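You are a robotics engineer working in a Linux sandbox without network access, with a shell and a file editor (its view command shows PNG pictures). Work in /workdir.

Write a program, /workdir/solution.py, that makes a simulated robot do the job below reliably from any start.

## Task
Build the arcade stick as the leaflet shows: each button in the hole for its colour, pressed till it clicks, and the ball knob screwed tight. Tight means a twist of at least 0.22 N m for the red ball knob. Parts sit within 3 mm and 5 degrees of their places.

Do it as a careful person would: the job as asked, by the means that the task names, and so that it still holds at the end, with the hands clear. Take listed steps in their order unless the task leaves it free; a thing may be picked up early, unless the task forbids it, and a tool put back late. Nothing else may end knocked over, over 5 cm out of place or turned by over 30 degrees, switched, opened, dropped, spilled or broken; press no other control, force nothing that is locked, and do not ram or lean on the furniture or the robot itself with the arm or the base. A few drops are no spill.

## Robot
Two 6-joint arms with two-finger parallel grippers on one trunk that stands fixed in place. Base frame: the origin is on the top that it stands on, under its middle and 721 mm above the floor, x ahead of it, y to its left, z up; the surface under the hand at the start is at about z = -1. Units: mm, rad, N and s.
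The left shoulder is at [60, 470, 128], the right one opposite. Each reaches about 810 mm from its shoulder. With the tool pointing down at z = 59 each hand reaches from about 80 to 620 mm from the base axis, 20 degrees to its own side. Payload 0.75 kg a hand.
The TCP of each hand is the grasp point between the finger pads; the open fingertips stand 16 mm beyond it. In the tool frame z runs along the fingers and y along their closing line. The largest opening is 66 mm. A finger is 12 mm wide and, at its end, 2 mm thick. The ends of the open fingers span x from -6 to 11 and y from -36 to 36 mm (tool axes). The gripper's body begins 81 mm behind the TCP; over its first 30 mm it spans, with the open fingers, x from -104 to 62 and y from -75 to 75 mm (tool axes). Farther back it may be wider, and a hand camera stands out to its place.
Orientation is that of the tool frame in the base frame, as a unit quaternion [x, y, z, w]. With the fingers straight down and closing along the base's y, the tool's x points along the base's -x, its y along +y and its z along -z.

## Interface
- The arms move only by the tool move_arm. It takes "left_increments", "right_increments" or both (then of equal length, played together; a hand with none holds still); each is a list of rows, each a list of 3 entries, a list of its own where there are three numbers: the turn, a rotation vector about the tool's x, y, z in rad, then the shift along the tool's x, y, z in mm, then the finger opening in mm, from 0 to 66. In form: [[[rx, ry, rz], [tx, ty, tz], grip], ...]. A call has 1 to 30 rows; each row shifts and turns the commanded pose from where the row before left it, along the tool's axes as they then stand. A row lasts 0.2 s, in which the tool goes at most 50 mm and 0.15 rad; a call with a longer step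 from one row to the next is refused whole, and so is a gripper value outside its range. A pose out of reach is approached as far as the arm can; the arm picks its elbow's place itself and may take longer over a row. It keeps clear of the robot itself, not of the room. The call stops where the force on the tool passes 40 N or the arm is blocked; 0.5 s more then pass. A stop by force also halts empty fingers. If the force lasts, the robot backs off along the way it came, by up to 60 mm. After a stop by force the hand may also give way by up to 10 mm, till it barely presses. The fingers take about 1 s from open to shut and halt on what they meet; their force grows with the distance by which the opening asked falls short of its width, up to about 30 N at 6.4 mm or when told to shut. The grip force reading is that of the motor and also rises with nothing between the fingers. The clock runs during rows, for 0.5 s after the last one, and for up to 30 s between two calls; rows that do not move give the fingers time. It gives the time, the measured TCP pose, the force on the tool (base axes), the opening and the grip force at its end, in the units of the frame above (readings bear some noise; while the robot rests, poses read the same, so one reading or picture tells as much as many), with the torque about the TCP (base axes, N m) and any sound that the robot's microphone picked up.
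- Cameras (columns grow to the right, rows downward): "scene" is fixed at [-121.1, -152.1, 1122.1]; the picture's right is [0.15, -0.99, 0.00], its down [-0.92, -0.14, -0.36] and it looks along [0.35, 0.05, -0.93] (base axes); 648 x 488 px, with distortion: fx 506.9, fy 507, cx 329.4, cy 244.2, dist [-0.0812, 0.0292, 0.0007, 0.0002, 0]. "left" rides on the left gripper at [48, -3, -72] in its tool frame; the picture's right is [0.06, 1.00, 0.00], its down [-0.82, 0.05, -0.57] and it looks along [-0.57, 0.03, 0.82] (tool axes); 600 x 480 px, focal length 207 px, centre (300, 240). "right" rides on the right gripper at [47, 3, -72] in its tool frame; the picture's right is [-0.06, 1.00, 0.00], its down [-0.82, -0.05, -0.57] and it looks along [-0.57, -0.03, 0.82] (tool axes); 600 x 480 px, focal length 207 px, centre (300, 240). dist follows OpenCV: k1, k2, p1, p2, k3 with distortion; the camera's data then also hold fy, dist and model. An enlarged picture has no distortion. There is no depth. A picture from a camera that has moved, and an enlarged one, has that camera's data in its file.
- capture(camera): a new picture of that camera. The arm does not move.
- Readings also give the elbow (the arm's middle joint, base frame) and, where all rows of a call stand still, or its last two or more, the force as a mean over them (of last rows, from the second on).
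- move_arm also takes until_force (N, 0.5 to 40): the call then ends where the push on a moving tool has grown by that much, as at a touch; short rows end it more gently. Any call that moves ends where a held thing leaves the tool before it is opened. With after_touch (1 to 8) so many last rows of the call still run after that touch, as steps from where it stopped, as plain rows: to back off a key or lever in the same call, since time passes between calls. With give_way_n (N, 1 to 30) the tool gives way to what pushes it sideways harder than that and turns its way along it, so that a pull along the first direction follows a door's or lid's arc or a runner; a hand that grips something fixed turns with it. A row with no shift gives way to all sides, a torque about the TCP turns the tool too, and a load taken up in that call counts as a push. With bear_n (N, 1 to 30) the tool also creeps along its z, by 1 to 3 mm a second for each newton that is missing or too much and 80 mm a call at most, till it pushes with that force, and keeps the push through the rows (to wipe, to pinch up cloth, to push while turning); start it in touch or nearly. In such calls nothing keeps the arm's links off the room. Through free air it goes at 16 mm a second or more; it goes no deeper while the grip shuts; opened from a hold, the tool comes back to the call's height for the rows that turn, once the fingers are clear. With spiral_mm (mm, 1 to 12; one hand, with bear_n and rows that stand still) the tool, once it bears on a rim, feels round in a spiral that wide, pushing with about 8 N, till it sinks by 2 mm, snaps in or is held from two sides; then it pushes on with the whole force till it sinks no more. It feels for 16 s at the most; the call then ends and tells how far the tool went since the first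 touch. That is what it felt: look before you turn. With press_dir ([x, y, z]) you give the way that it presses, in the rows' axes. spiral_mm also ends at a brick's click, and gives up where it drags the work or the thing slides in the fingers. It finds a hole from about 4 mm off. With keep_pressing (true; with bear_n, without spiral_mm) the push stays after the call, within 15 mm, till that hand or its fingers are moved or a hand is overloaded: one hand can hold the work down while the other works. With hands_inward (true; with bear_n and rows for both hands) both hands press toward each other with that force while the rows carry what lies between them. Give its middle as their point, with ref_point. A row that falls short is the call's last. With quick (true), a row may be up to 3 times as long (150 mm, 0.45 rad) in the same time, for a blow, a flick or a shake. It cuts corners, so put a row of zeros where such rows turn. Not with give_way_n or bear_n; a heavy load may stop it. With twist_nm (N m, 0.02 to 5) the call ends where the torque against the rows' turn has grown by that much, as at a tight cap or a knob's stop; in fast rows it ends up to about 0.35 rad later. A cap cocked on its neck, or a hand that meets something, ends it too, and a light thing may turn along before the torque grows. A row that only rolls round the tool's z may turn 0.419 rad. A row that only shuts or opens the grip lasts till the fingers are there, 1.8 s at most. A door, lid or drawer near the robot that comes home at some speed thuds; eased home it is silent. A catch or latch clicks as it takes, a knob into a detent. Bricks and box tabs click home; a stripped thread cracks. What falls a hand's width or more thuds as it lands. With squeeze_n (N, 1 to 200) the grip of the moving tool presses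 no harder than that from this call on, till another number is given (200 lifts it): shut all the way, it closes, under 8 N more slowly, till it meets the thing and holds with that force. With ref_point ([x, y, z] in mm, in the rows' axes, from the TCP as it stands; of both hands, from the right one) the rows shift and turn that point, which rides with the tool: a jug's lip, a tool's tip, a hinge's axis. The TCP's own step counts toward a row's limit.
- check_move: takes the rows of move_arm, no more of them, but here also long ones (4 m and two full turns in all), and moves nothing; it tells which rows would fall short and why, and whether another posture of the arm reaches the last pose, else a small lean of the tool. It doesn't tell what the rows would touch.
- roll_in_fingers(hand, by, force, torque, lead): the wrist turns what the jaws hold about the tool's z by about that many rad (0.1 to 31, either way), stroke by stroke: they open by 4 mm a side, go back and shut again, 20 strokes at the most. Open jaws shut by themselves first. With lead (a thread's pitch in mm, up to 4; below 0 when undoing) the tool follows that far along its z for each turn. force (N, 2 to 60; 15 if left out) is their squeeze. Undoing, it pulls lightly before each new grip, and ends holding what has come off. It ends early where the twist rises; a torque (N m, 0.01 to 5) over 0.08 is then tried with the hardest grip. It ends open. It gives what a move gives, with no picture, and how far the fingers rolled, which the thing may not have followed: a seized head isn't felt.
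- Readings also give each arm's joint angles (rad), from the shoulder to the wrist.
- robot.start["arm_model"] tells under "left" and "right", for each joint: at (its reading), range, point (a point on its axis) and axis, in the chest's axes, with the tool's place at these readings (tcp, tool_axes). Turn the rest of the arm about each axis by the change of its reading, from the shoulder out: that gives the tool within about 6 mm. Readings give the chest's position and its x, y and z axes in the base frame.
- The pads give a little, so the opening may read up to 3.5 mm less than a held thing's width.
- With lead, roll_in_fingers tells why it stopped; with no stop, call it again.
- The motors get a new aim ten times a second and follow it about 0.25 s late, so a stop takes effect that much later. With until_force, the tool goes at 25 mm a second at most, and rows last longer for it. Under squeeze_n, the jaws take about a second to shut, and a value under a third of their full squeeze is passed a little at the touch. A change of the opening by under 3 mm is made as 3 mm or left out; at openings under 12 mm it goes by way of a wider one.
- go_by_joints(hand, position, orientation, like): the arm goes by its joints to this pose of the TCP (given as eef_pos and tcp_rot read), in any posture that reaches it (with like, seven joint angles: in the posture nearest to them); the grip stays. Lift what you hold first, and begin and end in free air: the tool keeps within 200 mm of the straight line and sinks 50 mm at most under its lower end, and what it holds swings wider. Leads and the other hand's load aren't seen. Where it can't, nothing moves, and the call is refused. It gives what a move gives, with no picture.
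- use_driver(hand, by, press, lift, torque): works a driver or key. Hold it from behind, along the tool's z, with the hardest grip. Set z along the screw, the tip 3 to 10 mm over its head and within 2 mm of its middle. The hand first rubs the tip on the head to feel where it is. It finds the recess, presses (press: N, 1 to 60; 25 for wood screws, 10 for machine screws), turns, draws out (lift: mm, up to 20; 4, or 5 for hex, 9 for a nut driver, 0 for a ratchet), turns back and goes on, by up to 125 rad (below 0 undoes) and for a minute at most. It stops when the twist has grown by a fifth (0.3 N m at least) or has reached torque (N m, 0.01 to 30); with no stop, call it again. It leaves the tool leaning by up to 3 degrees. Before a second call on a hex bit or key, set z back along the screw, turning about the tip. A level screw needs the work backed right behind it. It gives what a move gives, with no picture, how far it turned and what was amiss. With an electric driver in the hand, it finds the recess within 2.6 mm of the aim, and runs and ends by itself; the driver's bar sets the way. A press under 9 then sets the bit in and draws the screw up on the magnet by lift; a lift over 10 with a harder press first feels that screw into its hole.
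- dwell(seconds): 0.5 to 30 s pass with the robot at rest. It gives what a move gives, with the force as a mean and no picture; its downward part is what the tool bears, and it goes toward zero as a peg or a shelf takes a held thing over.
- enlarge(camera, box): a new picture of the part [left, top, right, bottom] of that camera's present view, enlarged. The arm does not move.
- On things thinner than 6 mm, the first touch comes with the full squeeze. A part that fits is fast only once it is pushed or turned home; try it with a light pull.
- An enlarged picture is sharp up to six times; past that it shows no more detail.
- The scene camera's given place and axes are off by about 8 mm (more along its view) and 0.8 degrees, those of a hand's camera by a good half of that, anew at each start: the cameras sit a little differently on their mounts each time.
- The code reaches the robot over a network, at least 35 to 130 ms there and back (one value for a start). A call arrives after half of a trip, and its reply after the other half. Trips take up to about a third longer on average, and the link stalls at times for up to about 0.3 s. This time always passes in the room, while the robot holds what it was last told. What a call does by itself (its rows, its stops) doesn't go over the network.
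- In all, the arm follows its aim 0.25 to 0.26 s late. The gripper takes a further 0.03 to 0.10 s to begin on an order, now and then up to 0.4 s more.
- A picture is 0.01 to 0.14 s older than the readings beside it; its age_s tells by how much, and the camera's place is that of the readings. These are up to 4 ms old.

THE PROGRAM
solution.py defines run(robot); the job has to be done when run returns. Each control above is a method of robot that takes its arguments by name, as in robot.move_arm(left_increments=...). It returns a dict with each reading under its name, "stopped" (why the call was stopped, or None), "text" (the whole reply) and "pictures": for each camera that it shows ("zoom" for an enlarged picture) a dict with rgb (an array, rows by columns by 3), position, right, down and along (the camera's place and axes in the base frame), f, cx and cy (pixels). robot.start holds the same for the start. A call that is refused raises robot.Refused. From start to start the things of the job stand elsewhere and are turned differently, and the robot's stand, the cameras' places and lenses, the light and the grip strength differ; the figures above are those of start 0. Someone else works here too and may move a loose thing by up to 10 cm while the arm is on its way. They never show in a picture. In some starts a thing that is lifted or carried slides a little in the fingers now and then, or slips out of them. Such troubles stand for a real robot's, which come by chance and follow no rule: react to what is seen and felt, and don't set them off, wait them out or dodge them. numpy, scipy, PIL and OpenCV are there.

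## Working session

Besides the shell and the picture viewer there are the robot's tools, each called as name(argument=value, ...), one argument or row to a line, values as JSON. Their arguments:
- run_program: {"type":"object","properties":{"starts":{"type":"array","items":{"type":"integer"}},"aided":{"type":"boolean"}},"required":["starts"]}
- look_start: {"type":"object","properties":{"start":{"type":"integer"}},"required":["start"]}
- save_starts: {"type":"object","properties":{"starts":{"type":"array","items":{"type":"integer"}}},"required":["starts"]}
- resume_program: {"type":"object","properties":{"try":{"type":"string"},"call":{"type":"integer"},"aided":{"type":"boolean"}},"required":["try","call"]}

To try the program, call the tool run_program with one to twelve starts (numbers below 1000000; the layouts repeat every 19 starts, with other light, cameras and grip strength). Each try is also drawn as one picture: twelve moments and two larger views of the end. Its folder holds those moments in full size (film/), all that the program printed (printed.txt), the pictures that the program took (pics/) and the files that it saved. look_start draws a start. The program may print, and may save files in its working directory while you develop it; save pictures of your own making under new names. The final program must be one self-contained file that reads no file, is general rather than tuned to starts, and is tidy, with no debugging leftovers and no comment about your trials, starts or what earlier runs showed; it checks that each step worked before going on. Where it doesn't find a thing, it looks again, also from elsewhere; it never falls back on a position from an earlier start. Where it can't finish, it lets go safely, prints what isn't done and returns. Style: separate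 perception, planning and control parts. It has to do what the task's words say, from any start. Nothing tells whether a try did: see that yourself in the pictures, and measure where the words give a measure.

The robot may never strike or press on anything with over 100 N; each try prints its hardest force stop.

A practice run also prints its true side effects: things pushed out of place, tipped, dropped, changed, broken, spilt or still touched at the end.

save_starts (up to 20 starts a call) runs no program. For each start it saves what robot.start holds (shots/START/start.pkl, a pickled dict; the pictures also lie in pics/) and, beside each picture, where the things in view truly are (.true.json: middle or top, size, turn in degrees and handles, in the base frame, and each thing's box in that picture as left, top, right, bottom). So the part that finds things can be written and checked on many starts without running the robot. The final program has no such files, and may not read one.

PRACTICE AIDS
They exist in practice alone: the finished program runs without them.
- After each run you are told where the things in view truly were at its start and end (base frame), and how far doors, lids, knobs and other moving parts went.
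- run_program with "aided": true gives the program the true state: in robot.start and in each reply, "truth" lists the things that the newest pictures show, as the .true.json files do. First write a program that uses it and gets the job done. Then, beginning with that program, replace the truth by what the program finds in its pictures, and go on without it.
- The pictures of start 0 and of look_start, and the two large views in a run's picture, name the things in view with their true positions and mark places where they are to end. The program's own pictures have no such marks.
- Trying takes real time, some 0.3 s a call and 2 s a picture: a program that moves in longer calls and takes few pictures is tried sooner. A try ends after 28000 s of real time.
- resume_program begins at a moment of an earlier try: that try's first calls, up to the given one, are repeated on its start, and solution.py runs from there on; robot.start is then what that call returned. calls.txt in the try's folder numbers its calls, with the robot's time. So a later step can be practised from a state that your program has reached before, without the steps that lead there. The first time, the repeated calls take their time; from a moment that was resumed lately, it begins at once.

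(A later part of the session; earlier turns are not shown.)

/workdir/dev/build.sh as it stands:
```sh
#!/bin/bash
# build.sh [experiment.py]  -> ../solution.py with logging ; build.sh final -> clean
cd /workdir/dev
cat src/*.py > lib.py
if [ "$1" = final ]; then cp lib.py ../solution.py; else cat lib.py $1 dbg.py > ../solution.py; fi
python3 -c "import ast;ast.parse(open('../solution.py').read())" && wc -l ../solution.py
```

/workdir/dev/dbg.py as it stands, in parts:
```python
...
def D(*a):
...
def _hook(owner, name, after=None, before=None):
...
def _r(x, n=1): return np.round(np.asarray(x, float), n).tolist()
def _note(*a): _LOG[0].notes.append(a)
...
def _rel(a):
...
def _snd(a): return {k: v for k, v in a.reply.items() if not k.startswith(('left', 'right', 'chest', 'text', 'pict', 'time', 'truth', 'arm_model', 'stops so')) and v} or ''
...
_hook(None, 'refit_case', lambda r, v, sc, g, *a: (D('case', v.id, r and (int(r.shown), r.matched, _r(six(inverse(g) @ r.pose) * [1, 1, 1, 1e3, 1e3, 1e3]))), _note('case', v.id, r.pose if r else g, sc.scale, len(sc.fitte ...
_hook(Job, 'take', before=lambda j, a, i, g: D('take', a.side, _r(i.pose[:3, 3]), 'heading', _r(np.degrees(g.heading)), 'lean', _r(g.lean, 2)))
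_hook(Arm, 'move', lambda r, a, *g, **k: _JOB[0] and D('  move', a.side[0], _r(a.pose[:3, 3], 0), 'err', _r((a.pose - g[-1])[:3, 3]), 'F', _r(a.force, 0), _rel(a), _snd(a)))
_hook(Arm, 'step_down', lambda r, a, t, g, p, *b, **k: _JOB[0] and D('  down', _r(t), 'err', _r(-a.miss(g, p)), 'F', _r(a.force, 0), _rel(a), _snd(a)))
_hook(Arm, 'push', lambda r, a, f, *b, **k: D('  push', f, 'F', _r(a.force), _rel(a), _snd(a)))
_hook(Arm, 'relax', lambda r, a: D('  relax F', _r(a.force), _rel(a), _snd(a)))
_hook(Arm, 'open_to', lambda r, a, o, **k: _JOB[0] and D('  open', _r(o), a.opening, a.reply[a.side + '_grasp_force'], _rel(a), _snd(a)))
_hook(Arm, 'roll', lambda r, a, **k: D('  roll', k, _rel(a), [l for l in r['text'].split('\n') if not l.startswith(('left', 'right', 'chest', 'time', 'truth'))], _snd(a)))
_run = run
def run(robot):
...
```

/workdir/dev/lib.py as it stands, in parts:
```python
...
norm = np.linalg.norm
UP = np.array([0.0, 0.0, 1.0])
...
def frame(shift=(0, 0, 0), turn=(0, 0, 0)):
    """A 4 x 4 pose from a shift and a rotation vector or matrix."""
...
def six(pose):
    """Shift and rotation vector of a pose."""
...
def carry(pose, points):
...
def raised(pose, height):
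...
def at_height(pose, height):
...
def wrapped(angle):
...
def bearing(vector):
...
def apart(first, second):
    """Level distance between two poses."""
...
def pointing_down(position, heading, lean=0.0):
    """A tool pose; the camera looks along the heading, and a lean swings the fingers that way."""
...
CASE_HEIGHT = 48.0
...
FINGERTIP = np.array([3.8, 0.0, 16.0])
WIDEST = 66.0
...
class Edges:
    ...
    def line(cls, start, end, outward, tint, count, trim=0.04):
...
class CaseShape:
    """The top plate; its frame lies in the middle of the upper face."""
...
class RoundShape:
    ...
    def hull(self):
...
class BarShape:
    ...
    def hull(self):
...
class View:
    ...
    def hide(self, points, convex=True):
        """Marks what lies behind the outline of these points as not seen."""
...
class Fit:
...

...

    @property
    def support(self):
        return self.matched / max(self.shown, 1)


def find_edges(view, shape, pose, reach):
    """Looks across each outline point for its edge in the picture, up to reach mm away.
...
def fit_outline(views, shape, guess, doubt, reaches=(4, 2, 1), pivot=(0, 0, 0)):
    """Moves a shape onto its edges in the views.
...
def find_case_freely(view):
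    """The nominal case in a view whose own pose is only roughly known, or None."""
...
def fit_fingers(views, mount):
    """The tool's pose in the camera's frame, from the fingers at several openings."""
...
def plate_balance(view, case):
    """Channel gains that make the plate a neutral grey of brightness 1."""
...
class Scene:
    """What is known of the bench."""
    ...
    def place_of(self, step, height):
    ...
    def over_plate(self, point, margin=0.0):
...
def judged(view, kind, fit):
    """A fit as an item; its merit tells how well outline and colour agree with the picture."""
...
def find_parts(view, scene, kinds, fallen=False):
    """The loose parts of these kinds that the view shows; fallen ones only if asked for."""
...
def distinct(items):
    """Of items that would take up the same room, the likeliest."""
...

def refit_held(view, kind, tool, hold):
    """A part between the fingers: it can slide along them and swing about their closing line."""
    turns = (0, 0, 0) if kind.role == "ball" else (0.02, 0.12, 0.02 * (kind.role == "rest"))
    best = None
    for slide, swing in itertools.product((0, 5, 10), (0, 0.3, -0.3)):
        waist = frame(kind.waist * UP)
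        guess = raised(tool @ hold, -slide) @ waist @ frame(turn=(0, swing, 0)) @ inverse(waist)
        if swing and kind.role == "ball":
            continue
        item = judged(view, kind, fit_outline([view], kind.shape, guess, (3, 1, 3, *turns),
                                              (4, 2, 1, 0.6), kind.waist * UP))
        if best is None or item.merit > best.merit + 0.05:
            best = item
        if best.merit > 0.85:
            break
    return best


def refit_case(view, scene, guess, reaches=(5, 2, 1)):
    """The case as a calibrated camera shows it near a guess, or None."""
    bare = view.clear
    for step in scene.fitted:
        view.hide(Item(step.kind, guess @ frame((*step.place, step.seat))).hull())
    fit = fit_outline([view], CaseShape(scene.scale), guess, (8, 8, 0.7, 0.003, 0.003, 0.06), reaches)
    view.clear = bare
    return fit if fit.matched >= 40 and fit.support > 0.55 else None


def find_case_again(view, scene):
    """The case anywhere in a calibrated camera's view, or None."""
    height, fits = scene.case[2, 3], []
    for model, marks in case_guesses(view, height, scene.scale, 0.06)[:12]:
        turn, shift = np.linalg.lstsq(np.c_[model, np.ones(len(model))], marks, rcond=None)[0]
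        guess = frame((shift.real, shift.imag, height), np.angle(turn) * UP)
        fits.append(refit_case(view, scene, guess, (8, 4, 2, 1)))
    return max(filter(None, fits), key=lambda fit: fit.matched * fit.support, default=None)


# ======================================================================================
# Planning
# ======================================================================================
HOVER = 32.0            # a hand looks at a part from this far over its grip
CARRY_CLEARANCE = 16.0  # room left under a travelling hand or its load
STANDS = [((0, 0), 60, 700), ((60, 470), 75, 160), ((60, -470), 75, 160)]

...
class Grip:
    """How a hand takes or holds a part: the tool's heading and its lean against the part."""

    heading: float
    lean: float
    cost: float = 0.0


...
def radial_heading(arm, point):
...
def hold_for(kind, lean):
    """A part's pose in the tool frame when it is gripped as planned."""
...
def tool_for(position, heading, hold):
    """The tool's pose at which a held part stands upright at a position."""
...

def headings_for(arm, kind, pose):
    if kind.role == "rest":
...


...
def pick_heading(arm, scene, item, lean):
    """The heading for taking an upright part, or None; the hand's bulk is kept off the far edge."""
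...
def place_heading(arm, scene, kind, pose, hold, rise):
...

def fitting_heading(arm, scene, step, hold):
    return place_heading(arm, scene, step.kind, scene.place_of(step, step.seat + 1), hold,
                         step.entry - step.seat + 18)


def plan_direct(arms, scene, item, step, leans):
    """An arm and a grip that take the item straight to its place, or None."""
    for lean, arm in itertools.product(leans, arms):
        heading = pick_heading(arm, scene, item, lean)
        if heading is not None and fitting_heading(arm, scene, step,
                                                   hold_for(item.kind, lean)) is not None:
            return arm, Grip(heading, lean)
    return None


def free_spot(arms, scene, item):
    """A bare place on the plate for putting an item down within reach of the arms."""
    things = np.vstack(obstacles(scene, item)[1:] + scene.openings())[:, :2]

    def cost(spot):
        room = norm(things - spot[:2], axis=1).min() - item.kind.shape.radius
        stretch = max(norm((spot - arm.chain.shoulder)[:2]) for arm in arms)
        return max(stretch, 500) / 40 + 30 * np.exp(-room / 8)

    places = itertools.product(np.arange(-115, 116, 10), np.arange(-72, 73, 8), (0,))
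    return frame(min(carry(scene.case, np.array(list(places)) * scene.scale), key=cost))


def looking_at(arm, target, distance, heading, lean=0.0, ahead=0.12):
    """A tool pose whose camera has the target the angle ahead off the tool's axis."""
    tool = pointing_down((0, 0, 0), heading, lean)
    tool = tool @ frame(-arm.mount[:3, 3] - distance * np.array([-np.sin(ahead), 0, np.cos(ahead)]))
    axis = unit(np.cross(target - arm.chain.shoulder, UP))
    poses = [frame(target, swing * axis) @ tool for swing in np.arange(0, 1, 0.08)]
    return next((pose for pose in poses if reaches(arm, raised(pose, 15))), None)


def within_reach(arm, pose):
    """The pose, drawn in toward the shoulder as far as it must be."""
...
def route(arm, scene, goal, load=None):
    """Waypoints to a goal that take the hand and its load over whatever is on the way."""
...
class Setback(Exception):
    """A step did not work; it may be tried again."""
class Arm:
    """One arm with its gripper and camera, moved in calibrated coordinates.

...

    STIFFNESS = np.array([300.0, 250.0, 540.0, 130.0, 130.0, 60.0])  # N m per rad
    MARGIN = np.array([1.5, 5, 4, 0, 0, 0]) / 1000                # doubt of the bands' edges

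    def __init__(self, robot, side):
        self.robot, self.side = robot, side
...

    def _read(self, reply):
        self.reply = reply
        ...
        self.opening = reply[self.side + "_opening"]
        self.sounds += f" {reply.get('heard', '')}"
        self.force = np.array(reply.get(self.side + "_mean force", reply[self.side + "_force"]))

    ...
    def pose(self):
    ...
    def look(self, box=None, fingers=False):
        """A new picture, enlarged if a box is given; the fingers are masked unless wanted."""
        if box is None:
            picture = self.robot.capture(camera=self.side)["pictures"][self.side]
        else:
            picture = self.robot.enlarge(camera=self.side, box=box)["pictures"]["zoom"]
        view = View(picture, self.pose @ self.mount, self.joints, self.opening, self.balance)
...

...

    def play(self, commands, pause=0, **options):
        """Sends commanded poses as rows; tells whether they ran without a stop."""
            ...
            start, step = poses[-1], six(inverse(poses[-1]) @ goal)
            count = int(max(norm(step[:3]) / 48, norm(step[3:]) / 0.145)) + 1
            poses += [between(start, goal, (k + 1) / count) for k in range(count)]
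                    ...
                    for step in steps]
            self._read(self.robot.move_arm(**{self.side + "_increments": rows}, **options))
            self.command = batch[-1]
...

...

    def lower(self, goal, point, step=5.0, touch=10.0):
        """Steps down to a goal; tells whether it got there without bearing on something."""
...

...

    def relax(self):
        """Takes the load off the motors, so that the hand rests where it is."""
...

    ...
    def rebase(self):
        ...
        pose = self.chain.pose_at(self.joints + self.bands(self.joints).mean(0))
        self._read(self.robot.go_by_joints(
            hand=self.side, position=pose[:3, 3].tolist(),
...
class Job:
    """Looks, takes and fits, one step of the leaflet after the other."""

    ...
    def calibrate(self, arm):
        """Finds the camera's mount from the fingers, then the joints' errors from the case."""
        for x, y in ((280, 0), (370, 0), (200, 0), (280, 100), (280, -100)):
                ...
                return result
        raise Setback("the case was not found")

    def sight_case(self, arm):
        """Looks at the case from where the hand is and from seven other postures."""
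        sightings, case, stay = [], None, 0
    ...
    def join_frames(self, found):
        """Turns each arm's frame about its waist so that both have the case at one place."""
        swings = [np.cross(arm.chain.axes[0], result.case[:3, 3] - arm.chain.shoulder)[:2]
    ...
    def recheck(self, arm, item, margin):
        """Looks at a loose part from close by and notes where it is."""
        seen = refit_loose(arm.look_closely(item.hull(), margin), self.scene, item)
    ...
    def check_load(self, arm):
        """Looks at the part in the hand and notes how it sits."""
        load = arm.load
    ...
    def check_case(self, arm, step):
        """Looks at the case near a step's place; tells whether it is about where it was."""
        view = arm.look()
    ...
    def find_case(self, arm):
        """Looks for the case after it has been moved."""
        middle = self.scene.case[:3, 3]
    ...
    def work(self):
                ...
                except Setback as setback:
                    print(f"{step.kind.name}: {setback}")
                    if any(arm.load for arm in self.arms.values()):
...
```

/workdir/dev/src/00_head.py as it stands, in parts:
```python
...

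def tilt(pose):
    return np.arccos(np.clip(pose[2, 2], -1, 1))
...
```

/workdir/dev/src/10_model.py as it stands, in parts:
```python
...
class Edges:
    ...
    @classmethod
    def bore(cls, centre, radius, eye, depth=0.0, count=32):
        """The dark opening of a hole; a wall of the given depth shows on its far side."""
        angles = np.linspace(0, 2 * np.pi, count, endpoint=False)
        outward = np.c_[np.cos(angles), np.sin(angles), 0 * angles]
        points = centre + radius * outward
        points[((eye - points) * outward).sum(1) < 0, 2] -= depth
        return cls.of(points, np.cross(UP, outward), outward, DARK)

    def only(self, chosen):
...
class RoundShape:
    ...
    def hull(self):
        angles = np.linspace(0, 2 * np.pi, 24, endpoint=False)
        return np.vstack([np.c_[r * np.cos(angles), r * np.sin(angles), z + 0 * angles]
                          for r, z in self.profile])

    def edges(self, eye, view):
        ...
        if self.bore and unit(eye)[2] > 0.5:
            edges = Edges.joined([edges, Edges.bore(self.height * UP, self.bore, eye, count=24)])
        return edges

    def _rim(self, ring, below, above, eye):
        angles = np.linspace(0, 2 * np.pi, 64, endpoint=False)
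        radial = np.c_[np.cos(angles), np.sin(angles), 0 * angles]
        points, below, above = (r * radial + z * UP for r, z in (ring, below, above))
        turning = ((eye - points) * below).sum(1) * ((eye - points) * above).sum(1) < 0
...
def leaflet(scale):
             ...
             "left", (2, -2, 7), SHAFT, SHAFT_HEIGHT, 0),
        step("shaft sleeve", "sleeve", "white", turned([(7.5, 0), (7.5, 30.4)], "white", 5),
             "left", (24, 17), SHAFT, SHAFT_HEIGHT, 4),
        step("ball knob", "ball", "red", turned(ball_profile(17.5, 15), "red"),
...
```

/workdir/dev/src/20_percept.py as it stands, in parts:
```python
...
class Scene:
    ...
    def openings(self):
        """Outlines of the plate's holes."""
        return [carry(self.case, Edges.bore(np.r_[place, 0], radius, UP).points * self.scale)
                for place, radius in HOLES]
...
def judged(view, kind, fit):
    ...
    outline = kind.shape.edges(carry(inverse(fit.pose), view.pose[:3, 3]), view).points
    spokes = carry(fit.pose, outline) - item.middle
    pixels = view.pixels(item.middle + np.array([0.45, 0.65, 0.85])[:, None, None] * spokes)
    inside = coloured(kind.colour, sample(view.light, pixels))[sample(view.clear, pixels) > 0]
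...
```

```bash
cd /workdir/dev && ./build.sh >/dev/null; python3 - <<'E'
import json
for t in json.load(open('/workdir/shots/18/pics/000_scene.true.json')):
    if 'button' not in str(t.get('name')) or 'small white' in t['name']: print({k:v for k,v in t.items() if k!='box'})
E
cat > q9.py <<'E'
from off import *
r=Run('014*');ims=[]
for i in (529,531,535,537):
    v=r.view(i);n=[n for n in r.notes if isinstance(n[1],int) and n[1]==i][-1];p=n[2][0][1]
    ims.append(draw(v,[],(carry(p,16*UP),20),400))
tile(ims,4)
E
python3 q9.py
```

```text
Traceback (most recent call last):
  File "<stdin>", line 3, in <module>
AttributeError: 'str' object has no attribute 'get'
```

View /workdir/dev/t.png

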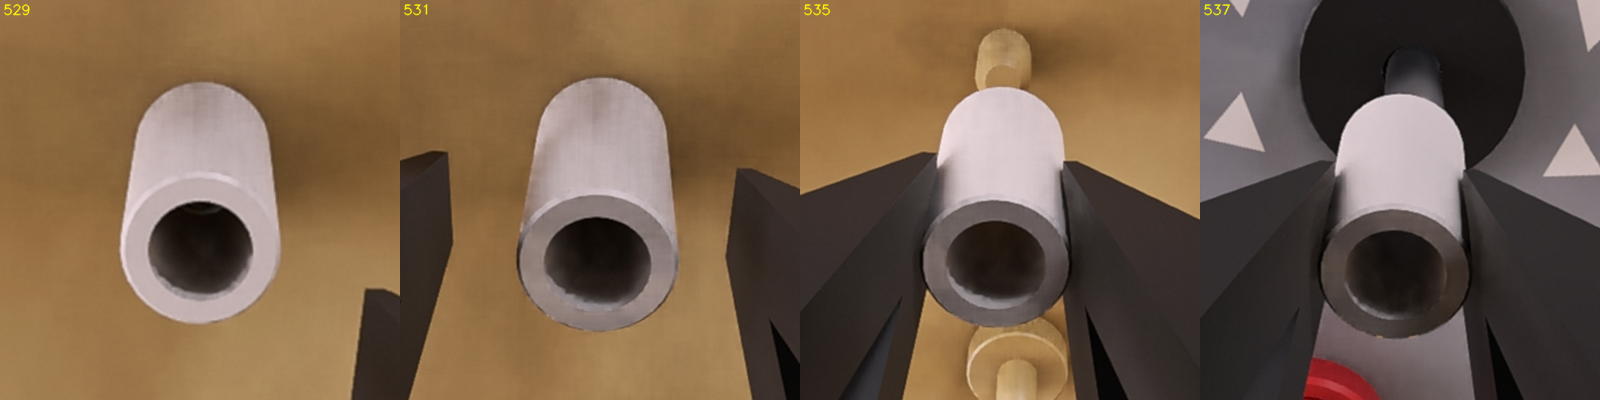

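```bash
cd /workdir/dev && python3 - <<'E'
import json,glob,numpy as np
for s in range(19):
    f=glob.glob(f'/workdir/shots/{s}/pics/*scene.true.json')[0];T=json.load(open(f))
    if s==0: print(type(T), list(T)[:5] if isinstance(T,dict) else '')
    L=T if isinstance(T,list) else next(v for v in T.values() if isinstance(v,list))
    if s==18:
        for t in L:
            if 'button' not in t['name']: print({k:v for k,v in t.items() if k!='box'})
    c=[t for t in L if 'case' in t['name']][0]
    p=np.array(c.get('middle',c.get('top',c.get('centre',c.get('pos')))))[:2];a=np.radians(c['yaw']);R=np.array([[np.cos(a),-np.sin(a)],[np.sin(a),np.cos(a)]])
    d=lambda q:[round(np.linalg.norm(p+R@q-np.array([60,y]))) for y in (470,-470)]
    print(s,p,c['yaw'],'shaft',d([-92,0]),'rest',d([45,-76]))
E
```

```text
<class 'dict'> ['time_s', 'things']
0 [302.   5.] -71.0 shaft [433, 601] rest [563, 448]
1 [258.  -9.] -100.0 shaft [443, 592] rest [523, 445]
2 [262.  -1.] -53.0 shaft [424, 562] rest [578, 422]
3 [285. -60.] -82.0 shaft [488, 544] rest [606, 388]
4 [342. -26.] -76.0 shaft [483, 593] rest [600, 440]
5 [309. -46.] -62.0 shaft [481, 546] rest [625, 403]
6 [261.  31.] -114.0 shaft [428, 632] rest [463, 504]
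7 [298.  32.] -71.0 shaft [408, 625] rest [537, 471]
8 [330.  -7.] -78.0 shaft [461, 607] rest [575, 452]
9 [293.  20.] -94.0 shaft [431, 629] rest [513, 476]
10 [338.  29.] -57.0 shaft [429, 620] rest [572, 483]
11 [224.  53.] -89.0 shaft [363, 636] rest [472, 485]
12 [280. -25.] -80.0 shaft [453, 573] rest [573, 417]
13 [287.  -3.] -87.0 shaft [441, 601] rest [544, 445]
14 [348. -17.] -80.0 shaft [481, 608] rest [588, 453]
15 [257. -11.] -92.0 shaft [438, 586] rest [537, 433]
16 [274. -11.] -64.0 shaft [435, 569] rest [579, 419]
17 [268.  23.] -72.0 shaft [402, 608] rest [535, 452]
{'name': 'arcade stick case', 'centre': [213.0, -23.0, 40.0], 'size': [276.0, 190.0, 88.0], 'yaw': -95.0, 'tilt': 0, 'foot_top_z': [-4.0, 84.0]}
{'name': 'wrist rest', 'centre': [254.0, 273.0, 11.0], 'size': [133.0, 28.0, 15.0], 'yaw': -77.0, 'tilt': 0, 'foot_top_z': [3.0, 18.0]}
{'name': 'dust washer', 'centre': [196.0, 210.0, 12.0], 'size': [36.0, 36.0, 4.0], 'yaw': -77.0, 'tilt': 0, 'foot_top_z': [10.0, 14.0]}
{'name': 'shaft sleeve', 'centre': [184.0, 261.0, 17.0], 'size': [14.0, 14.0, 29.0], 'yaw': -77.0, 'tilt': 0, 'foot_top_z': [3.0, 32.0]}
18 [213. -23.] -95.0 shaft [432, 562] rest [536, 415]
```

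```bash
cd /workdir/dev && grep -h "scene \[" ../runs/*/out.txt | cut -c1-150; python3 - <<'E'
import re
def sub(f,a,b,n=1):
    s=open(f).read();assert s.count(a)>=1,(f,a);open(f,'w').write(s.replace(a,b) if n==0 else s.replace(a,b,n))
f='src/10_model.py'
sub(f,'''    def bore(cls, centre, radius, eye, depth=0.0, count=32):
        """The dark opening of a hole; a wall of the given depth shows on its far side."""
        angles = np.linspace(0, 2 * np.pi, count, endpoint=False)
        outward = np.c_[np.cos(angles), np.sin(angles), 0 * angles]
        points = centre + radius * outward
        points[((eye - points) * outward).sum(1) < 0, 2] -= depth
        return cls.of(points, np.cross(UP, outward), outward, DARK)
''','''    def bore(cls, centre, radius, eye, depth=None):
        """The dark opening of a hole. Its far side has an edge only under a wall of known depth."""
        outward = spokes(32)
        points = centre + radius * outward
        far = ((eye - points) * outward).sum(1) < 0
        points[far, 2] -= depth or 0
        edges = cls.of(points, np.cross(UP, outward), outward, DARK)
        return edges if depth else edges.only(~far)
''')
sub(f,'''        angles = np.linspace(0, 2 * np.pi, 24, endpoint=False)
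        return np.vstack([np.c_[r * np.cos(angles), r * np.sin(angles), z + 0 * angles]
                          for r, z in self.profile])
''','''        return np.vstack([r * spokes(24) + z * UP for r, z in self.profile])
''')
sub(f,'''            edges = Edges.joined([edges, Edges.bore(self.height * UP, self.bore, eye, count=24)])
''','''            # The hand shades the top face, so the bore stands in for the upper rim.
            edges = Edges.joined([edges.only(edges.points[:, 2] < self.height - 1),
                                  Edges.bore(self.height * UP, self.bore, eye)])
''')
sub(f,'''        angles = np.linspace(0, 2 * np.pi, 64, endpoint=False)
        radial = np.c_[np.cos(angles), np.sin(angles), 0 * angles]
''','''        radial = spokes(64)
''')
sub(f,'''self.bore, eye,
                             count=24) for side in (-1, 1)]''','''self.bore, eye)
                  for side in (-1, 1)]''')
sub(f,'''turned([(7.5, 0), (7.5, 30.4)], "white", 5),
             "left", (24, 17)''','''
             turned([(6.9, 0), (7.5, 0.6), (7.5, 29.8), (6.9, 30.4)], "white", 4.9),
             "left", (24, 17)''')
sub(f,'"sleeve", "white", \n','"sleeve", "white",\n')
sub('src/00_head.py','''def tilt(pose):''','''def spokes(count):
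    """Level unit vectors all round."""
    angles = np.linspace(0, 2 * np.pi, count, endpoint=False)
    return np.c_[np.cos(angles), np.sin(angles), 0 * angles]


def tilt(pose):''')
f='src/20_percept.py'
sub(f,'''Edges.bore(np.r_[place, 0], radius, UP).points * self.scale)''','''((*place, 0) + radius * spokes(24)) * self.scale)''')
sub(f,'''    spokes = carry(fit.pose, outline) - item.middle
    pixels = view.pixels(item.middle + np.array([0.45, 0.65, 0.85])[:, None, None] * spokes)''','''    rays = carry(fit.pose, outline) - item.middle
    pixels = view.pixels(item.middle + np.array([0.45, 0.65, 0.85])[:, None, None] * rays)''')
E
./build.sh >/dev/null; cat > q9.py <<'E'
from off import *
r=Run('014*');ims=[];job=job_at(r,529);sc=job.scene;kind=leaflet(sc.scale)[14].kind
for i in (529,531,535,537):
    v=r.view(i);n=[n for n in r.notes if isinstance(n[1],int) and n[1]==i][-1]
    if n[0]=='loose': it=refit_loose(v,sc,Item(kind,n[5]));print(i,it.merit,it.pose[:3,3]-sc.board*UP);P=it.pose
    else:
        it=refit_held(v,kind,n[4],n[5]);h=inverse(n[4])@it.pose;print(i,it.merit,carry(h,kind.waist*UP),np.degrees(h[:2,2]),carry(n[5],kind.waist*UP))
    ims.append(draw(v,[(kind.shape,it.pose)],(carry(it.pose,16*UP),20),300))
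tile(ims,4)
E
python3 q9.py
```

```text
[  44   55.2] scene [208.1, -23.85, 40.93, -0.0, -0.0, -1.64] 0.9532909453320879 [-6.7, 9.0]
529 1.0 [177.18 260.95  -0.22]
531 1.0 [177.25 261.06  -0.25]
535 0.8181818181818182 [5.01 0.08 8.86] [4.01 0.02] [3.27 0.   9.64]
537 0.8604651162790697 [6.49 0.15 5.56] [4.92 0.2 ] [6.53 0.16 4.63]
```

View /workdir/dev/t.png

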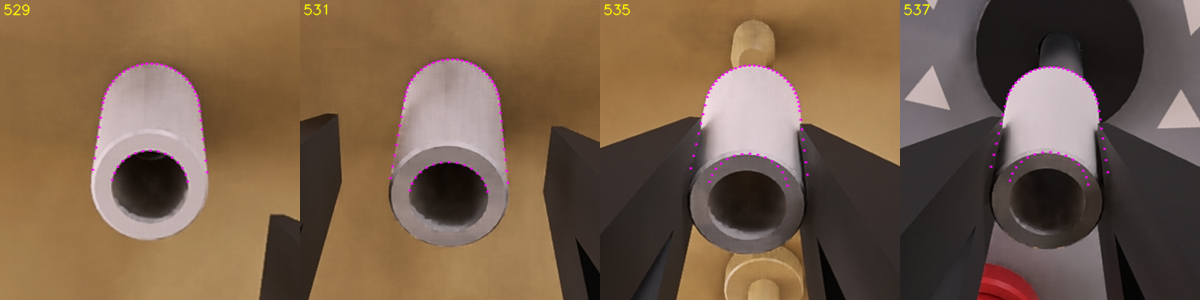

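```bash
cd /workdir/dev && cat > ed.py <<'E'
def sub(f,a,b):
    import glob
    f=glob.glob(f'/workdir/dev/src/{f}*')[0] if f[0].isdigit() else f
    s=open(f).read();assert s.count(a)==1,(f,s.count(a),a);open(f,'w').write(s.replace(a,b))
def cut(f,a,z,b):
    "replaces from marker a up to (not including) marker z (None = end)"
    import glob
    f=glob.glob(f'/workdir/dev/src/{f}*')[0] if f[0].isdigit() else f
    s=open(f).read();assert s.count(a)==1,(f,s.count(a),a);i=s.index(a);j=len(s) if z is None else s.index(z,i+1);open(f,'w').write(s[:i]+b+s[j:])
E
python3 - <<'E'
from ed import *
cut('20','def refit_held','def find_case_again','''def refit_held(view, kind, tool, hold):
    """A part between the fingers: it can slide along them and swing about their closing line."""
    round_all_over = kind.role == "ball"
    turns = (0, 0, 0) if round_all_over else (0.02, 0.12, 0.02 * (kind.role == "rest"))
    swings = (0,) if round_all_over else (0, 0.3, -0.3)
    waist, best = frame(kind.waist * UP), None
    for reach, slide, swing in [(1.2, 0, 0), *itertools.product((4,), (0, 5, 10), swings)]:
        guess = raised(tool @ hold, -slide) @ waist @ frame(turn=(0, swing, 0)) @ inverse(waist)
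        item = judged(view, kind, fit_outline([view], kind.shape, guess, (3, 1, 3, *turns),
                                              (reach, min(reach, 2), 1, 0.6), kind.waist * UP))
        if best is None or item.merit > best.merit + 0.05:
            best = item
        if best.merit > 0.88:
            break
    return best


def refit_fitted(view, scene, step):
    """The part of a step, looked for on its way from the entry to its seat."""
    kind, best = step.kind, None
    turns = (0.02, 0.03, 0.02) if kind.role == "rest" else (0, 0, 0)
    for height in np.arange(step.seat, step.entry, 5.0):
        item = judged(view, kind, fit_outline([view], kind.shape, scene.place_of(step, height),
                                              (0.7, 0.7, 3, *turns), (3, 1.5, 1, 0.6)))
        if best is None or item.merit > best.merit + 0.15:
            best = item
    return best


def refit_case(view, scene, guess, reaches=(5, 2, 1)):
    """The case as a calibrated camera shows it near a guess, or None."""
    bare = view.clear
    for step in scene.fitted:
        view.hide(Item(step.kind, guess @ frame((*step.place, step.seat))).hull())
    fit = fit_outline([view], CaseShape(scene.scale), guess, (8, 8, 0.7, 0.003, 0.003, 0.06), reaches)
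    view.clear = bare
    doubt = np.sqrt(np.diag(inverse(fit.information)))
    return fit if fit.matched >= 40 and fit.support > 0.55 and doubt[:2].max() < 1 else None


''')
sub('30','''    lean: float
    cost: float = 0.0
''','''    lean: float
''')
sub('30','''    return max(stretch, 500)''' .replace('    return','        return'),'''        return max(stretch, 500)''')
cut('30','def fitting_heading','def free_spot','''def fitting_heading(arm, scene, step, hold):
    return place_heading(arm, scene, step.kind, scene.place_of(step, step.seat + 1), hold,
                         step.entry - step.seat + OFFER)


def plan_direct(arms, scene, item, step, leans):
    """A grip that takes the item straight to its place, or None."""
    for lean, arm in itertools.product(leans, arms):
        if fitting_heading(arm, scene, step, hold_for(item.kind, lean)) is not None:
            heading = pick_heading(arm, scene, item, lean)
            if heading is not None:
                return Grip(arm, heading, lean)
    return None


def plan_relay(arms, scene, item, spot):
    """A grip that takes the item to a spot from which it can be taken anew, or None."""
    for lean, arm in itertools.product(LEANS, arms):
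        heading = pick_heading(arm, scene, item, lean)
        if None not in (heading, place_heading(arm, scene, item.kind, spot,
                                               hold_for(item.kind, lean), OFFER)):
            return Grip(arm, heading, lean)
    return None


def plan_visit(arms, scene, step):
    """A grip with which an empty hand gets at a part that has been put on, or None."""
    for lean, arm in itertools.product(LEANS, arms):
        heading = place_heading(arm, scene, step.kind,
                                scene.place_of(step, step.seat + step.kind.shape.height - step.kind.tips),
                                hold_for(step.kind, lean), HOVER)
        if heading is not None:
            return Grip(arm, heading, lean)
    return None


''')
sub('30','''    """How a hand takes or holds a part: the tool's heading and its lean against the part."""

''','''    """How a part is taken: by which arm, at what heading, and with what lean of the tool."""

    arm: object
''')
sub('30','''CARRY_CLEARANCE''' +''' = 16.0  # room left under a travelling hand or its load
''','''OFFER = 20.0            # and at a held part's place from this far over the entry
CARRY_CLEARANCE = 16.0  # room left under a travelling hand or its load
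LEANS = (0, 0.2, 0.35, 0.5, 0.65)
''')
sub('30','''def headings_for(''','''def aligned(kind, pose, heading):
    """The heading itself for a turned part; for the bar, the nearest one along it."""
    if kind.role != "rest":
        return heading
    return heading + wrapped(2 * (bearing(pose[:, 0]) - heading)) / 2


def headings_for(''')

# control
sub('40','''    def _read(self, reply):''','''    def _call(self, control, **arguments):
        try:
            reply = control(**arguments)
        except self.robot.Refused as refusal:
            raise Setback(f"the robot refused: {refusal}") from refusal
        self.sounds += str(reply.get("heard") or "")
        return reply

    def _read(self, reply):''')
sub('40','''        self.sounds += f" {reply.get('heard', '')}"
''','''        self.twist = reply[self.side + "_torque"][2]
''')
sub('40','''self.robot.capture(camera=self.side)''','''self._call(self.robot.capture, camera=self.side)''')
sub('40','''self.robot.enlarge(camera=self.side, box=box)''','''self._call(self.robot.enlarge, camera=self.side, box=box)''')
sub('40','''def play(self, commands, pause=0, **options):''','''def play(self, commands, pause=0, turn=0.145, **options):''')
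sub('40','''norm(step[3:]) / 0.145)''','''norm(step[3:]) / turn)''')
sub('40','''self.robot.move_arm(**{self.side + "_increments": rows}, **options))''','''self._call(self.robot.move_arm, **{self.side + "_increments": rows}, **options))''')
cut('40','    def lower(','    def relax','''    def lower(self, goal, point, step=6.0):
        """Steps down to a goal; tells whether it got there without bearing on something."""
        gap = -self.miss(goal, point)[2]
        for _ in range(20):
            if gap < 1.0:
                return True
            drop = gap / max(round(gap / step), 1)
            unstopped = self.step_down(drop, goal, point)
            before, gap = gap, -self.miss(goal, point)[2]
            if not unstopped or self.force[2] > self.TOUCH * (1 if before - gap < 0.7 * drop else 2):
                break
        return False

    def approach(self, goal, point, sideways):
        """Comes down on a goal in free air, and again if it ends too low or too far aside."""
        if norm(self.miss(goal, point)[:2]) > 3.5:
            self.move(raised(goal, max(-self.miss(goal, point)[2] - 8, 16)), step=12)
        for attempt in range(4):
            if attempt:
                self.move(raised(goal, 15), step=15)
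            if not self.lower(goal, point):
                raise Setback(f"the {self.side} hand met something on its way down")
            miss = self.miss(goal, point)
            if norm(miss[:2]) < sideways and miss[2] < 2.2:
                return

    def press(self, force, point=FINGERTIP):
        """Bears down harder and harder up to this force, or till something snaps home."""
        for _ in range(2 + int(force / 4)):
            if self.snapped or self.force[2] > force:
                return
            more = min(7, force + 3 - self.force[2])
            turn = -more * self.levers(point)[2] / 1000 / self.STIFFNESS
            if not self.follow([self.joints + self.lead + turn * share for share in (0.5, 1)], pause=2):
                return

    def spin(self, angle):
        """Rolls the wrist, clockwise from above; gives the twist against it."""
        self.play([self.command @ frame(turn=angle * share * UP) for share in (0.5, 1)], 2, 0.41)
        return self.twist

''')
sub('40','''    @property
    def lead(self):''','''    @property
    def snapped(self):
        return "snap" in self.sounds or "click" in self.sounds

    @property
    def lead(self):''')
sub('40','''# doubt of the bands' edges
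''','''# doubt of the bands' edges
    TOUCH = 9.0                                                   # N, well over the friction
''')
cut('40','        self._read(self.robot.go_by_joints(',None,'''        self._read(self._call(
            self.robot.go_by_joints, hand=self.side, position=pose[:3, 3].tolist(),
            orientation=Rotation.from_matrix(pose[:3, :3]).as_quat().tolist(),
            like=list(self.reply[self.side + "_joint angles"])))
        self.command = pose
''')
E
cat > src/50_job.py <<'E'


# ======================================================================================
# The job
# ======================================================================================

GENTLE_SQUEEZE = 14  # N; the pads slip on the ball well before it is tight
FULL_SQUEEZE = 200
TIGHT = 0.36         # N m beyond the free-running twist, with room over the 0.22 asked for
NUDGES = [(0, 0), (0, 0), (0.9, 0), (-0.9, 0), (0, 0.9), (0, -0.9)]


@dataclass
class Load:
    """A part in a hand: its pose in the tool frame, and where it was taken from."""

    kind: Kind
    hold: np.ndarray
    source: np.ndarray

    @property
    def foot(self):
        return self.hold[:3, 3]


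class Job:
    """Looks, takes and fits, one step of the leaflet after the other."""

    def __init__(self, robot):
        self.arms = {side: Arm(robot, side) for side in ("left", "right")}
        self.active = self.arms["right"]
        self.scene = None
        self.steps = leaflet(1.0)
        self.done = []

    def nearest_arms(self, point):
        return sorted(self.arms.values(), key=lambda arm: norm(arm.chain.shoulder[:2] - point[:2]))

    # ---------------------------------------------------------------- getting ready

    def prepare(self):
        for arm in self.arms.values():
            arm.rebase()
        found = {arm: self.calibrate(arm) for arm in (self.arms["right"], self.arms["left"])}
        first, second = found.values()
        scale = (first.scale + second.scale) / 2
        for arm, result in found.items():
            if apart(first.case, second.case) > 15:
                self.scene = Scene(result.case, scale)
                self.find_case(arm)
                result.case = self.scene.case
        self.scene = Scene(self.join_frames(found), scale)
        self.steps = leaflet(scale)

    def park(self, arm):
        goal = pointing_down((250, arm.outward * 380, 210), -arm.outward * 0.6)
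        if norm((arm.pose - goal)[:3, 3]) > 30:
            arm.move(within_reach(arm, at_height(arm.pose, max(arm.pose[2, 3], 170))), goal)

    def make_way_for(self, arm):
        for other in self.arms.values():
            if other is not arm:
                self.park(other)
        self.active = arm

    def calibrate(self, arm):
        """Finds the camera's mount from the fingers, then the joints' errors from the case."""
        self.make_way_for(arm)
        for x, y in ((280, 0), (370, 0), (200, 0), (280, 100), (280, -100)):
            goal = looking_at(arm, np.array([x, y, CASE_HEIGHT]), 280, 0)
            if goal is None:
                continue
            arm.move(goal)
            views = []
            for opening in (8, 36, 64):
                arm.open_to(opening)
                views.append(arm.look([120, 130, 480, 418], fingers=True))
            fingers = fit_fingers(views, arm.mount)
            if fingers.support < 0.6:
                continue
            arm.mount = inverse(fingers.pose)
            sightings = self.sight_case(arm)
            if len(sightings) < 6:
                continue
            result = calibrate(arm.chain, fingers, sightings)
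            if np.median(result.misfit) < 3:
                arm.offsets, arm.mount = result.offsets, result.mount
                return result
        raise Setback("the case was not found")

    def sight_case(self, arm):
        """Looks at the case from where the hand is and from seven other postures."""
        sightings, case, stay = [], None, 0
        for posture in (None, (290, 0, 0.45), (210, -0.9, 0.25), (200, 0, 0), (330, 0.2, 0.7),
                        (190, 0, 0.45), (200, 1.05, 0.25), (190, 1.7, -0.1)):
            if posture:
                distance, turn, lean = posture
                middle = np.r_[case[:2, 3], CASE_HEIGHT]
                goal = looking_at(arm, middle, distance,
                                  radial_heading(arm, middle) + arm.outward * turn, lean)
                if goal is None:
                    continue
                arm.move(within_reach(arm, at_height(goal, max(goal[2, 3], 150))), pause=2)
            view = arm.look()
            fit = find_case_freely(view)
            if fit is None and case is None:
                break
            if fit:
                stay += case is not None and apart(case, fit.pose) > 28
                if case is None:
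                    arm.balance = arm.balance * plate_balance(view, fit.pose)
                case = fit.pose
                sightings.append((view.joints, inverse(view.pose) @ case, stay))
        return sightings

    @staticmethod
    def join_frames(found):
        """Turns each arm's frame about its waist so that both have the case at one place."""
        swings = [np.cross(arm.chain.axes[0], result.case[:3, 3] - arm.chain.shoulder)[:2]
                  for arm, result in found.items()]
        first, second = (result.case for result in found.values())
        turns = np.linalg.lstsq(np.c_[swings[0], -swings[1]], (second - first)[:2, 3], rcond=0.1)[0]
        for arm, turn in zip(found, turns):
            arm.offsets[0] += turn
        waist = frame(arm.chain.shoulder)
        case = waist @ frame(turn=arm.chain.axes[0] * turn) @ inverse(waist) @ second
        return at_height(case, (first + second)[2, 3] / 2)

    # ---------------------------------------------------------------- looking

    @staticmethod
    def carried(arm):
        return arm.load and Item(arm.load.kind, arm.pose @ arm.load.hold)

    def travel(self, arm, goal, grip=None):
        self.make_way_for(arm)
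        arm.move(*route(arm, self.scene, goal, self.carried(arm)), pause=2, grip=grip)

    def look_past_load(self, arm, box=None):
        view = arm.look(box)
        if arm.load:
            view.hide(self.carried(arm).hull())
        return view

    def survey(self, place, distance=310, fallen=False):
        """Looks down on a place and notes anew what loose parts are there."""
        target = np.array([*place[:2], self.scene.board])
        arm = self.nearest_arms(target)[0]
        goal = looking_at(arm, target, distance, -arm.outward * 1.5, ahead=0.08)
        if goal is None:
            return
        self.travel(arm, goal, None if arm.load else WIDEST)
        kinds = list(dict.fromkeys(step.kind for step in self.steps if step not in self.scene.fitted))
        seen = find_parts(self.look_past_load(arm, [100, 0, 500, 320]), self.scene, kinds, fallen)
        elsewhere = [item for item in self.scene.loose if norm((item.middle - target)[:2]) > 70]
        self.scene.loose = distinct(elsewhere + seen)

    def find(self, kind):
        """A loose part of this kind; if none is known, looks on its board and then all round."""
        board = [(290, 230), (290, 360)]
        bench = [(290, 70), (370, 280), (180, 260), (290, 450), (420, 20), (290, -120), (290, -320)]
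        for places in [[], board] + [[place] for place in bench]:
            for x, y in places:
                self.survey((x, self.arms[kind.side].outward * y), fallen=places is not board)
            items = [item for item in self.scene.loose if item.kind is kind]
            if items:
                return max(items, key=lambda item: item.merit - abs(item.pose[1, 3]) / 500)
        raise Setback("it was not found")

    def recheck(self, arm, item):
        """Looks at a loose part from close by and notes where it is."""
        seen = refit_loose(arm.look_closely(item.hull(), 20), self.scene, item)
        if seen.merit < 0.6:
            self.scene.loose.remove(item)
            raise Setback("it is not where it was seen")
        item.pose, item.merit = seen.pose, seen.merit

    def check_load(self, arm):
        """Looks at the part in the hand and notes how it sits."""
        if not self.holds(arm):
            raise Setback("it is not in the fingers")
        view = arm.look_closely(self.carried(arm).hull(), 12)
        seen = refit_held(view, arm.load.kind, arm.pose, arm.load.hold)
        if seen.merit > 0.5:
            arm.load.hold = inverse(arm.pose) @ seen.pose

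    @staticmethod
    def holds(arm):
        return arm.opening > 2 * arm.load.kind.shape.radius - 10

    def check_case(self, arm, step):
        """Looks at the case near a step's place; tells whether it is about where it was."""
        fit = refit_case(self.look_past_load(arm), self.scene, self.scene.case)
        if fit:
            place = frame((*step.place, 0))
            self.scene.case = frame((fit.pose @ place)[:3, 3],
                                    bearing(fit.pose[:, 0]) * UP) @ inverse(place)
        return fit is not None

    def find_case(self, arm):
        """Looks for the case after it has been moved."""
        middle = self.scene.case[:3, 3]
        for shift in ((0, 0), (90, 0), (-70, 0), (0, 100), (0, -100)):
            goal = looking_at(arm, middle + (*shift, 0), 320, -arm.outward * 0.2, ahead=0.04)
            if goal is None:
                continue
            self.travel(arm, goal)
            fit = find_case_again(self.look_past_load(arm), self.scene)
            if fit:
                self.scene.case = frame(fit.pose[:3, 3], bearing(fit.pose[:, 0]) * UP)
                return
        raise Setback("the case was not found")

    def check_fitted(self, arm, step):
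        """Looks at a part that has been put on; gives how far it stands over its seat."""
        seat = Item(step.kind, self.scene.place_of(step, step.seat))
        seen = refit_fitted(arm.look_closely(seat.hull(), 16), self.scene, step)
        if seen.merit < 0.35 or apart(seen.pose, seat.pose) > 3:
            return None
        return (seen.hull() - seat.hull())[:, 2].max()

    # ---------------------------------------------------------------- taking

    def take(self, item, grip):
        arm, kind, hold = grip.arm, item.kind, hold_for(item.kind, grip.lean)

        def tool():
            return tool_for(item.pose[:3, 3], aligned(kind, item.pose, grip.heading), hold)

        arm.rebase()
        self.travel(arm, raised(tool(), HOVER), 2 * kind.shape.radius + 14)
        self.recheck(arm, item)
        arm.approach(tool(), carry(hold, kind.waist * UP), 1.5)
        arm.open_to(0, squeeze_n=GENTLE_SQUEEZE if kind.role == "ball" else FULL_SQUEEZE)
        self.scene.loose.remove(item)
        if not -8 < arm.opening - 2 * kind.shape.radius < 2:
            raise Setback("the fingers did not close on it")
        arm.load = Load(kind, inverse(arm.pose) @ tool() @ hold, item.pose)
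        arm.load.hold[1, 3] = 0
        arm.move(raised(tool(), HOVER), step=12, pause=1)
        self.check_load(arm)

    @staticmethod
    def let_go(arm, rise=HOVER):
        load, arm.load = arm.load, None
        arm.relax()
        arm.open_to(2 * load.kind.shape.radius + 7)
        arm.move(raised(arm.pose, 14), within_reach(arm, raised(arm.pose, rise)), step=14, pause=1)

    def put_down(self, arm, spot):
        load = arm.load
        heading = place_heading(arm, self.scene, load.kind, spot, load.hold, OFFER)
        if heading is None:
            raise Setback("there is no room to put it down")
        self.travel(arm, raised(tool_for(spot[:3, 3], heading, load.hold), OFFER))
        self.check_load(arm)
        arm.approach(raised(tool_for(spot[:3, 3], heading, load.hold), 4), load.foot, 2)
        arm.lower(raised(tool_for(spot[:3, 3], heading, load.hold), -1), load.foot)
        self.scene.loose.append(Item(load.kind, frame((*carry(arm.pose, load.foot)[:2], spot[2, 3]),
                                                      heading * UP)))
        self.let_go(arm)

    def fetch(self, step):
        """Gets the step's part into a hand that reaches its place, by way of the plate if need be."""
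        for _ in range(4):
            arm = self.active
            if arm.load:
                if fitting_heading(arm, self.scene, step, arm.load.hold) is not None:
                    return arm
                self.put_down(arm, free_spot(self.arms.values(), self.scene, self.carried(arm)))
            item = self.find(step.kind)
            arms = self.nearest_arms(item.middle)
            may_relay = step.kind.role == "button" and not self.scene.over_plate(item.middle)
            grip = (plan_direct(arms, self.scene, item, step, LEANS[:2] if may_relay else LEANS)
                    or plan_relay(arms, self.scene, item, free_spot(arms, self.scene, item)))
            if grip is None:
                break
            self.take(item, grip)
        raise Setback("it is out of reach")

    # ---------------------------------------------------------------- putting on

    def tool_at(self, step, height, heading, hold):
        """The tool's pose with the held part's foot at a height over the step's place."""
        place = self.scene.place_of(step, height)
        return tool_for(place[:3, 3], aligned(step.kind, place, heading), hold)

    def offer(self, arm, step):
        """Brings the held part over its place and looks at both; gives the hand's heading."""
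        for _ in range(3):
            heading = fitting_heading(arm, self.scene, step, arm.load.hold)
            if heading is None:
                raise Setback("its place is out of reach")
            self.travel(arm, self.tool_at(step, step.entry + OFFER, heading, arm.load.hold))
            self.check_load(arm)
            if self.check_case(arm, step):
                return heading
            self.find_case(arm)
        raise Setback("the case was not found")

    def enter(self, arm, step):
        """Starts the held part into its hole or onto its pin; gives the hand's heading."""
        load = arm.load
        for nudge in NUDGES:
            heading = self.offer(arm, step)
            entry = frame((*nudge, 0)) @ self.tool_at(step, step.entry, heading, load.hold)
            arm.approach(raised(entry, 2.5), load.foot, 0.8)
            if arm.lower(raised(entry, -5), load.foot, 8):
                return heading
        raise Setback("it does not go in")

    def put_on(self, step):
        arm = self.fetch(step)
        heading, role = self.enter(arm, step), step.kind.role
        seat, foot = self.tool_at(step, step.seat, heading, arm.load.hold), arm.load.foot
        arm.sounds = ""
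        if role in ("button", "rest"):
            arm.step_down(max(-arm.miss(seat, foot)[2], 1), seat, foot, gain=0)
            arm.press(22 if role == "button" else 12, foot)
        elif role != "ball":
            arm.lower(raised(seat, 3 - min(step.kind.tips, 0)), foot, 8)
        self.scene.fitted.append(step)
        self.let_go(arm)

    # ---------------------------------------------------------------- making fast

    def visit(self, step, opening):
        """Brings an empty hand over a part that has been put on; gives its grip and the part's rise."""
        for _ in range(2):
            grip = plan_visit(self.nearest_arms(self.scene.place_of(step, 0)[:3, 3]), self.scene, step)
            if grip is None:
                raise Setback("its place is out of reach")
            hold = hold_for(step.kind, grip.lean)
            self.travel(grip.arm, self.tool_at(step, max(step.seat + HOVER, step.entry + 8),
                                               grip.heading, hold), opening)
            rise = self.check_fitted(grip.arm, step) if self.check_case(grip.arm, step) else None
            if rise is not None:
                return grip, rise
            self.find_case(grip.arm)
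        self.scene.fitted.remove(step)
        raise Setback("it is not in its place")

    def press_home(self, step):
        """Presses on the top of a part with the fingertips; gives how far it then stands proud."""
        kind = step.kind
        grip, rise = self.visit(step, WIDEST)
        arm = grip.arm
        touch = self.tool_at(step, step.seat + rise + kind.shape.height - kind.tips, grip.heading,
                             hold_for(kind, grip.lean))
        arm.open_to(6 if kind.role in ("button", "rest") else kind.shape.radius + 3.5)
        arm.approach(raised(touch, 4), FINGERTIP, 2)
        arm.lower(raised(touch, -rise - 1), FINGERTIP)
        arm.press(33 if kind.role in ("button", "rest") else 12)
        arm.relax()
        arm.move(raised(touch, 22), step=11)
        arm.open_to(2 * kind.shape.radius + 14)
        return self.check_fitted(arm, step)

    def seat(self, step):
        """Makes sure that a pushed part is home: a button by its click, the others by a look."""
        if step.kind.role == "button":
            if not self.active.snapped:
                rise = self.press_home(step)
                if not self.active.snapped and (rise is None or rise > 0.6):
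                    raise Setback("it has not clicked")
        elif self.visit(step, WIDEST)[1] > 1.5:
            rise = self.press_home(step)
            if rise is None or rise > 2.5:
                raise Setback("it is not down on its seat")

    def screw(self, step):
        """Runs the ball down its thread with a gentle grip, then tightens it with a hard one."""
        kind, centre = step.kind, np.zeros(3)
        opening = 2 * kind.shape.radius + 14
        grip, rise = self.visit(step, opening)
        arm, running = grip.arm, []
        for _ in range(14):
            arm.spin(arm.joints[5] - 2.45)
            middle = self.scene.place_of(step, step.seat + rise + kind.waist)[:3, 3]
            arm.approach(pointing_down(middle, bearing(-arm.pose[:, 0])), centre, 1.5)
            arm.open_to(0, squeeze_n=GENTLE_SQUEEZE)
            if rise > 3.3:
                arm.press(7, centre)
            running.append(arm.spin(4.0))
            tight = rise < 2.5 and self.tighten(arm, np.clip(np.median(running), 0, 0.12))
            arm.relax()
            arm.open_to(opening)
            arm.move(pointing_down(middle + 13 * UP, bearing(-arm.pose[:, 0])), pause=1)
            rise = self.check_fitted(arm, step)
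            if rise is None:
                raise Setback("it is not on the shaft")
            if tight:
                return
        raise Setback("it does not get tight")

    @staticmethod
    def tighten(arm, free):
        """Turns on in small steps while the twist rises; tells whether the ball got tight."""
        arm.open_to(0, squeeze_n=FULL_SQUEEZE)
        most = 0.0
        for count in range(13):
            most = max(most, arm.spin(0.07) - free)
            if most > TIGHT or (count >= 2 and most < 0.12):
                break
        return most > TIGHT

    # ---------------------------------------------------------------- the whole

    def regroup(self):
        """After a setback: frees the hand and looks at what is under it."""
        arm = self.active
        place = arm.pose[:3, 3]
        arm.rebase()
        arm.open_to(arm.grip)
        if arm.load and not self.holds(arm):
            arm.load = None
        if not arm.load:
            arm.open_to(arm.opening + 7)
            self.survey(place, 250, fallen=True)

    def fit(self, step):
        """Does one step, in several attempts if need be."""
        for attempt in range(8):
            try:
                if attempt:
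                    self.regroup()
                if step not in self.scene.fitted:
                    self.put_on(step)
                return self.screw(step) if step.kind.role == "ball" else self.seat(step)
            except Setback as setback:
                print(f"{step.kind.name}: {setback}")
        raise Setback(f"gave up on the {step.kind.name}")

    def work(self):
        for step in self.steps[len(self.done):]:
            self.fit(step)
            self.done.append(step)

    def withdraw(self):
        """Puts back what is still held and takes both hands clear."""
        for arm in sorted(self.arms.values(), key=lambda arm: arm is not self.active):
            try:
                if arm.load:
                    self.put_down(arm, arm.load.source)
            except Setback as setback:
                print(f"putting back: {setback}")
            try:
                arm.open_to(arm.opening + 7)
                self.park(arm)
            except Setback as setback:
                print(f"withdrawing: {setback}")


def run(robot):
    job = Job(robot)
    try:
        job.prepare()
        job.work()
    except Setback as setback:
        print(f"Stopped: {setback}.")
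    job.withdraw()
    left = [step.kind.name for step in job.steps[len(job.done):]]
    print("Not done: " + ", ".join(left) if left else "The arcade stick is built.")
E
python3 - <<'E'
from ed import *
cut('dbg.py',"_hook(Arm, 'roll'","_run = run","""_hook(Arm, 'spin', lambda r, a, x: D('  spin', _r(x, 2), 'twist', r, 'F', _r(a.force, 0), a.opening, _rel(a), _snd(a)))
def _fitted(r, v, sc, st):
    D('fitted', v.id, _r(r.merit, 2), _r(six(inverse(sc.place_of(st, st.seat)) @ r.pose) * [1, 1, 1, 1e3, 1e3, 1e3])); _note('fitted', v.id, [(st.kind.name, r.pose, r.merit)], sc.scale, sc.case)
_hook(None, 'refit_fitted', _fitted)
_hook(Arm, '_call', lambda r, a, c, **k: r.get('stopped') and D('STOPPED', r['stopped'][:200]))
""")
sub('dbg.py',"""before=lambda j, a, i, g: D('take', a.side,""","""before=lambda j, i, g: D('take', g.arm.side,""")
sub('dbg.py',"""_hook(Arm, 'push', lambda r, a, f, *b, **k: D('  push', f, 'F',""","""_hook(Arm, 'press', lambda r, a, f, *b, **k: D('  press', f, a.snapped, 'F',""")
E
./build.sh; python3 -m pyflakes lib.py 2>&1 | head
```

```text
1876 ../solution.py
python3.13: No module named pyflakes
```

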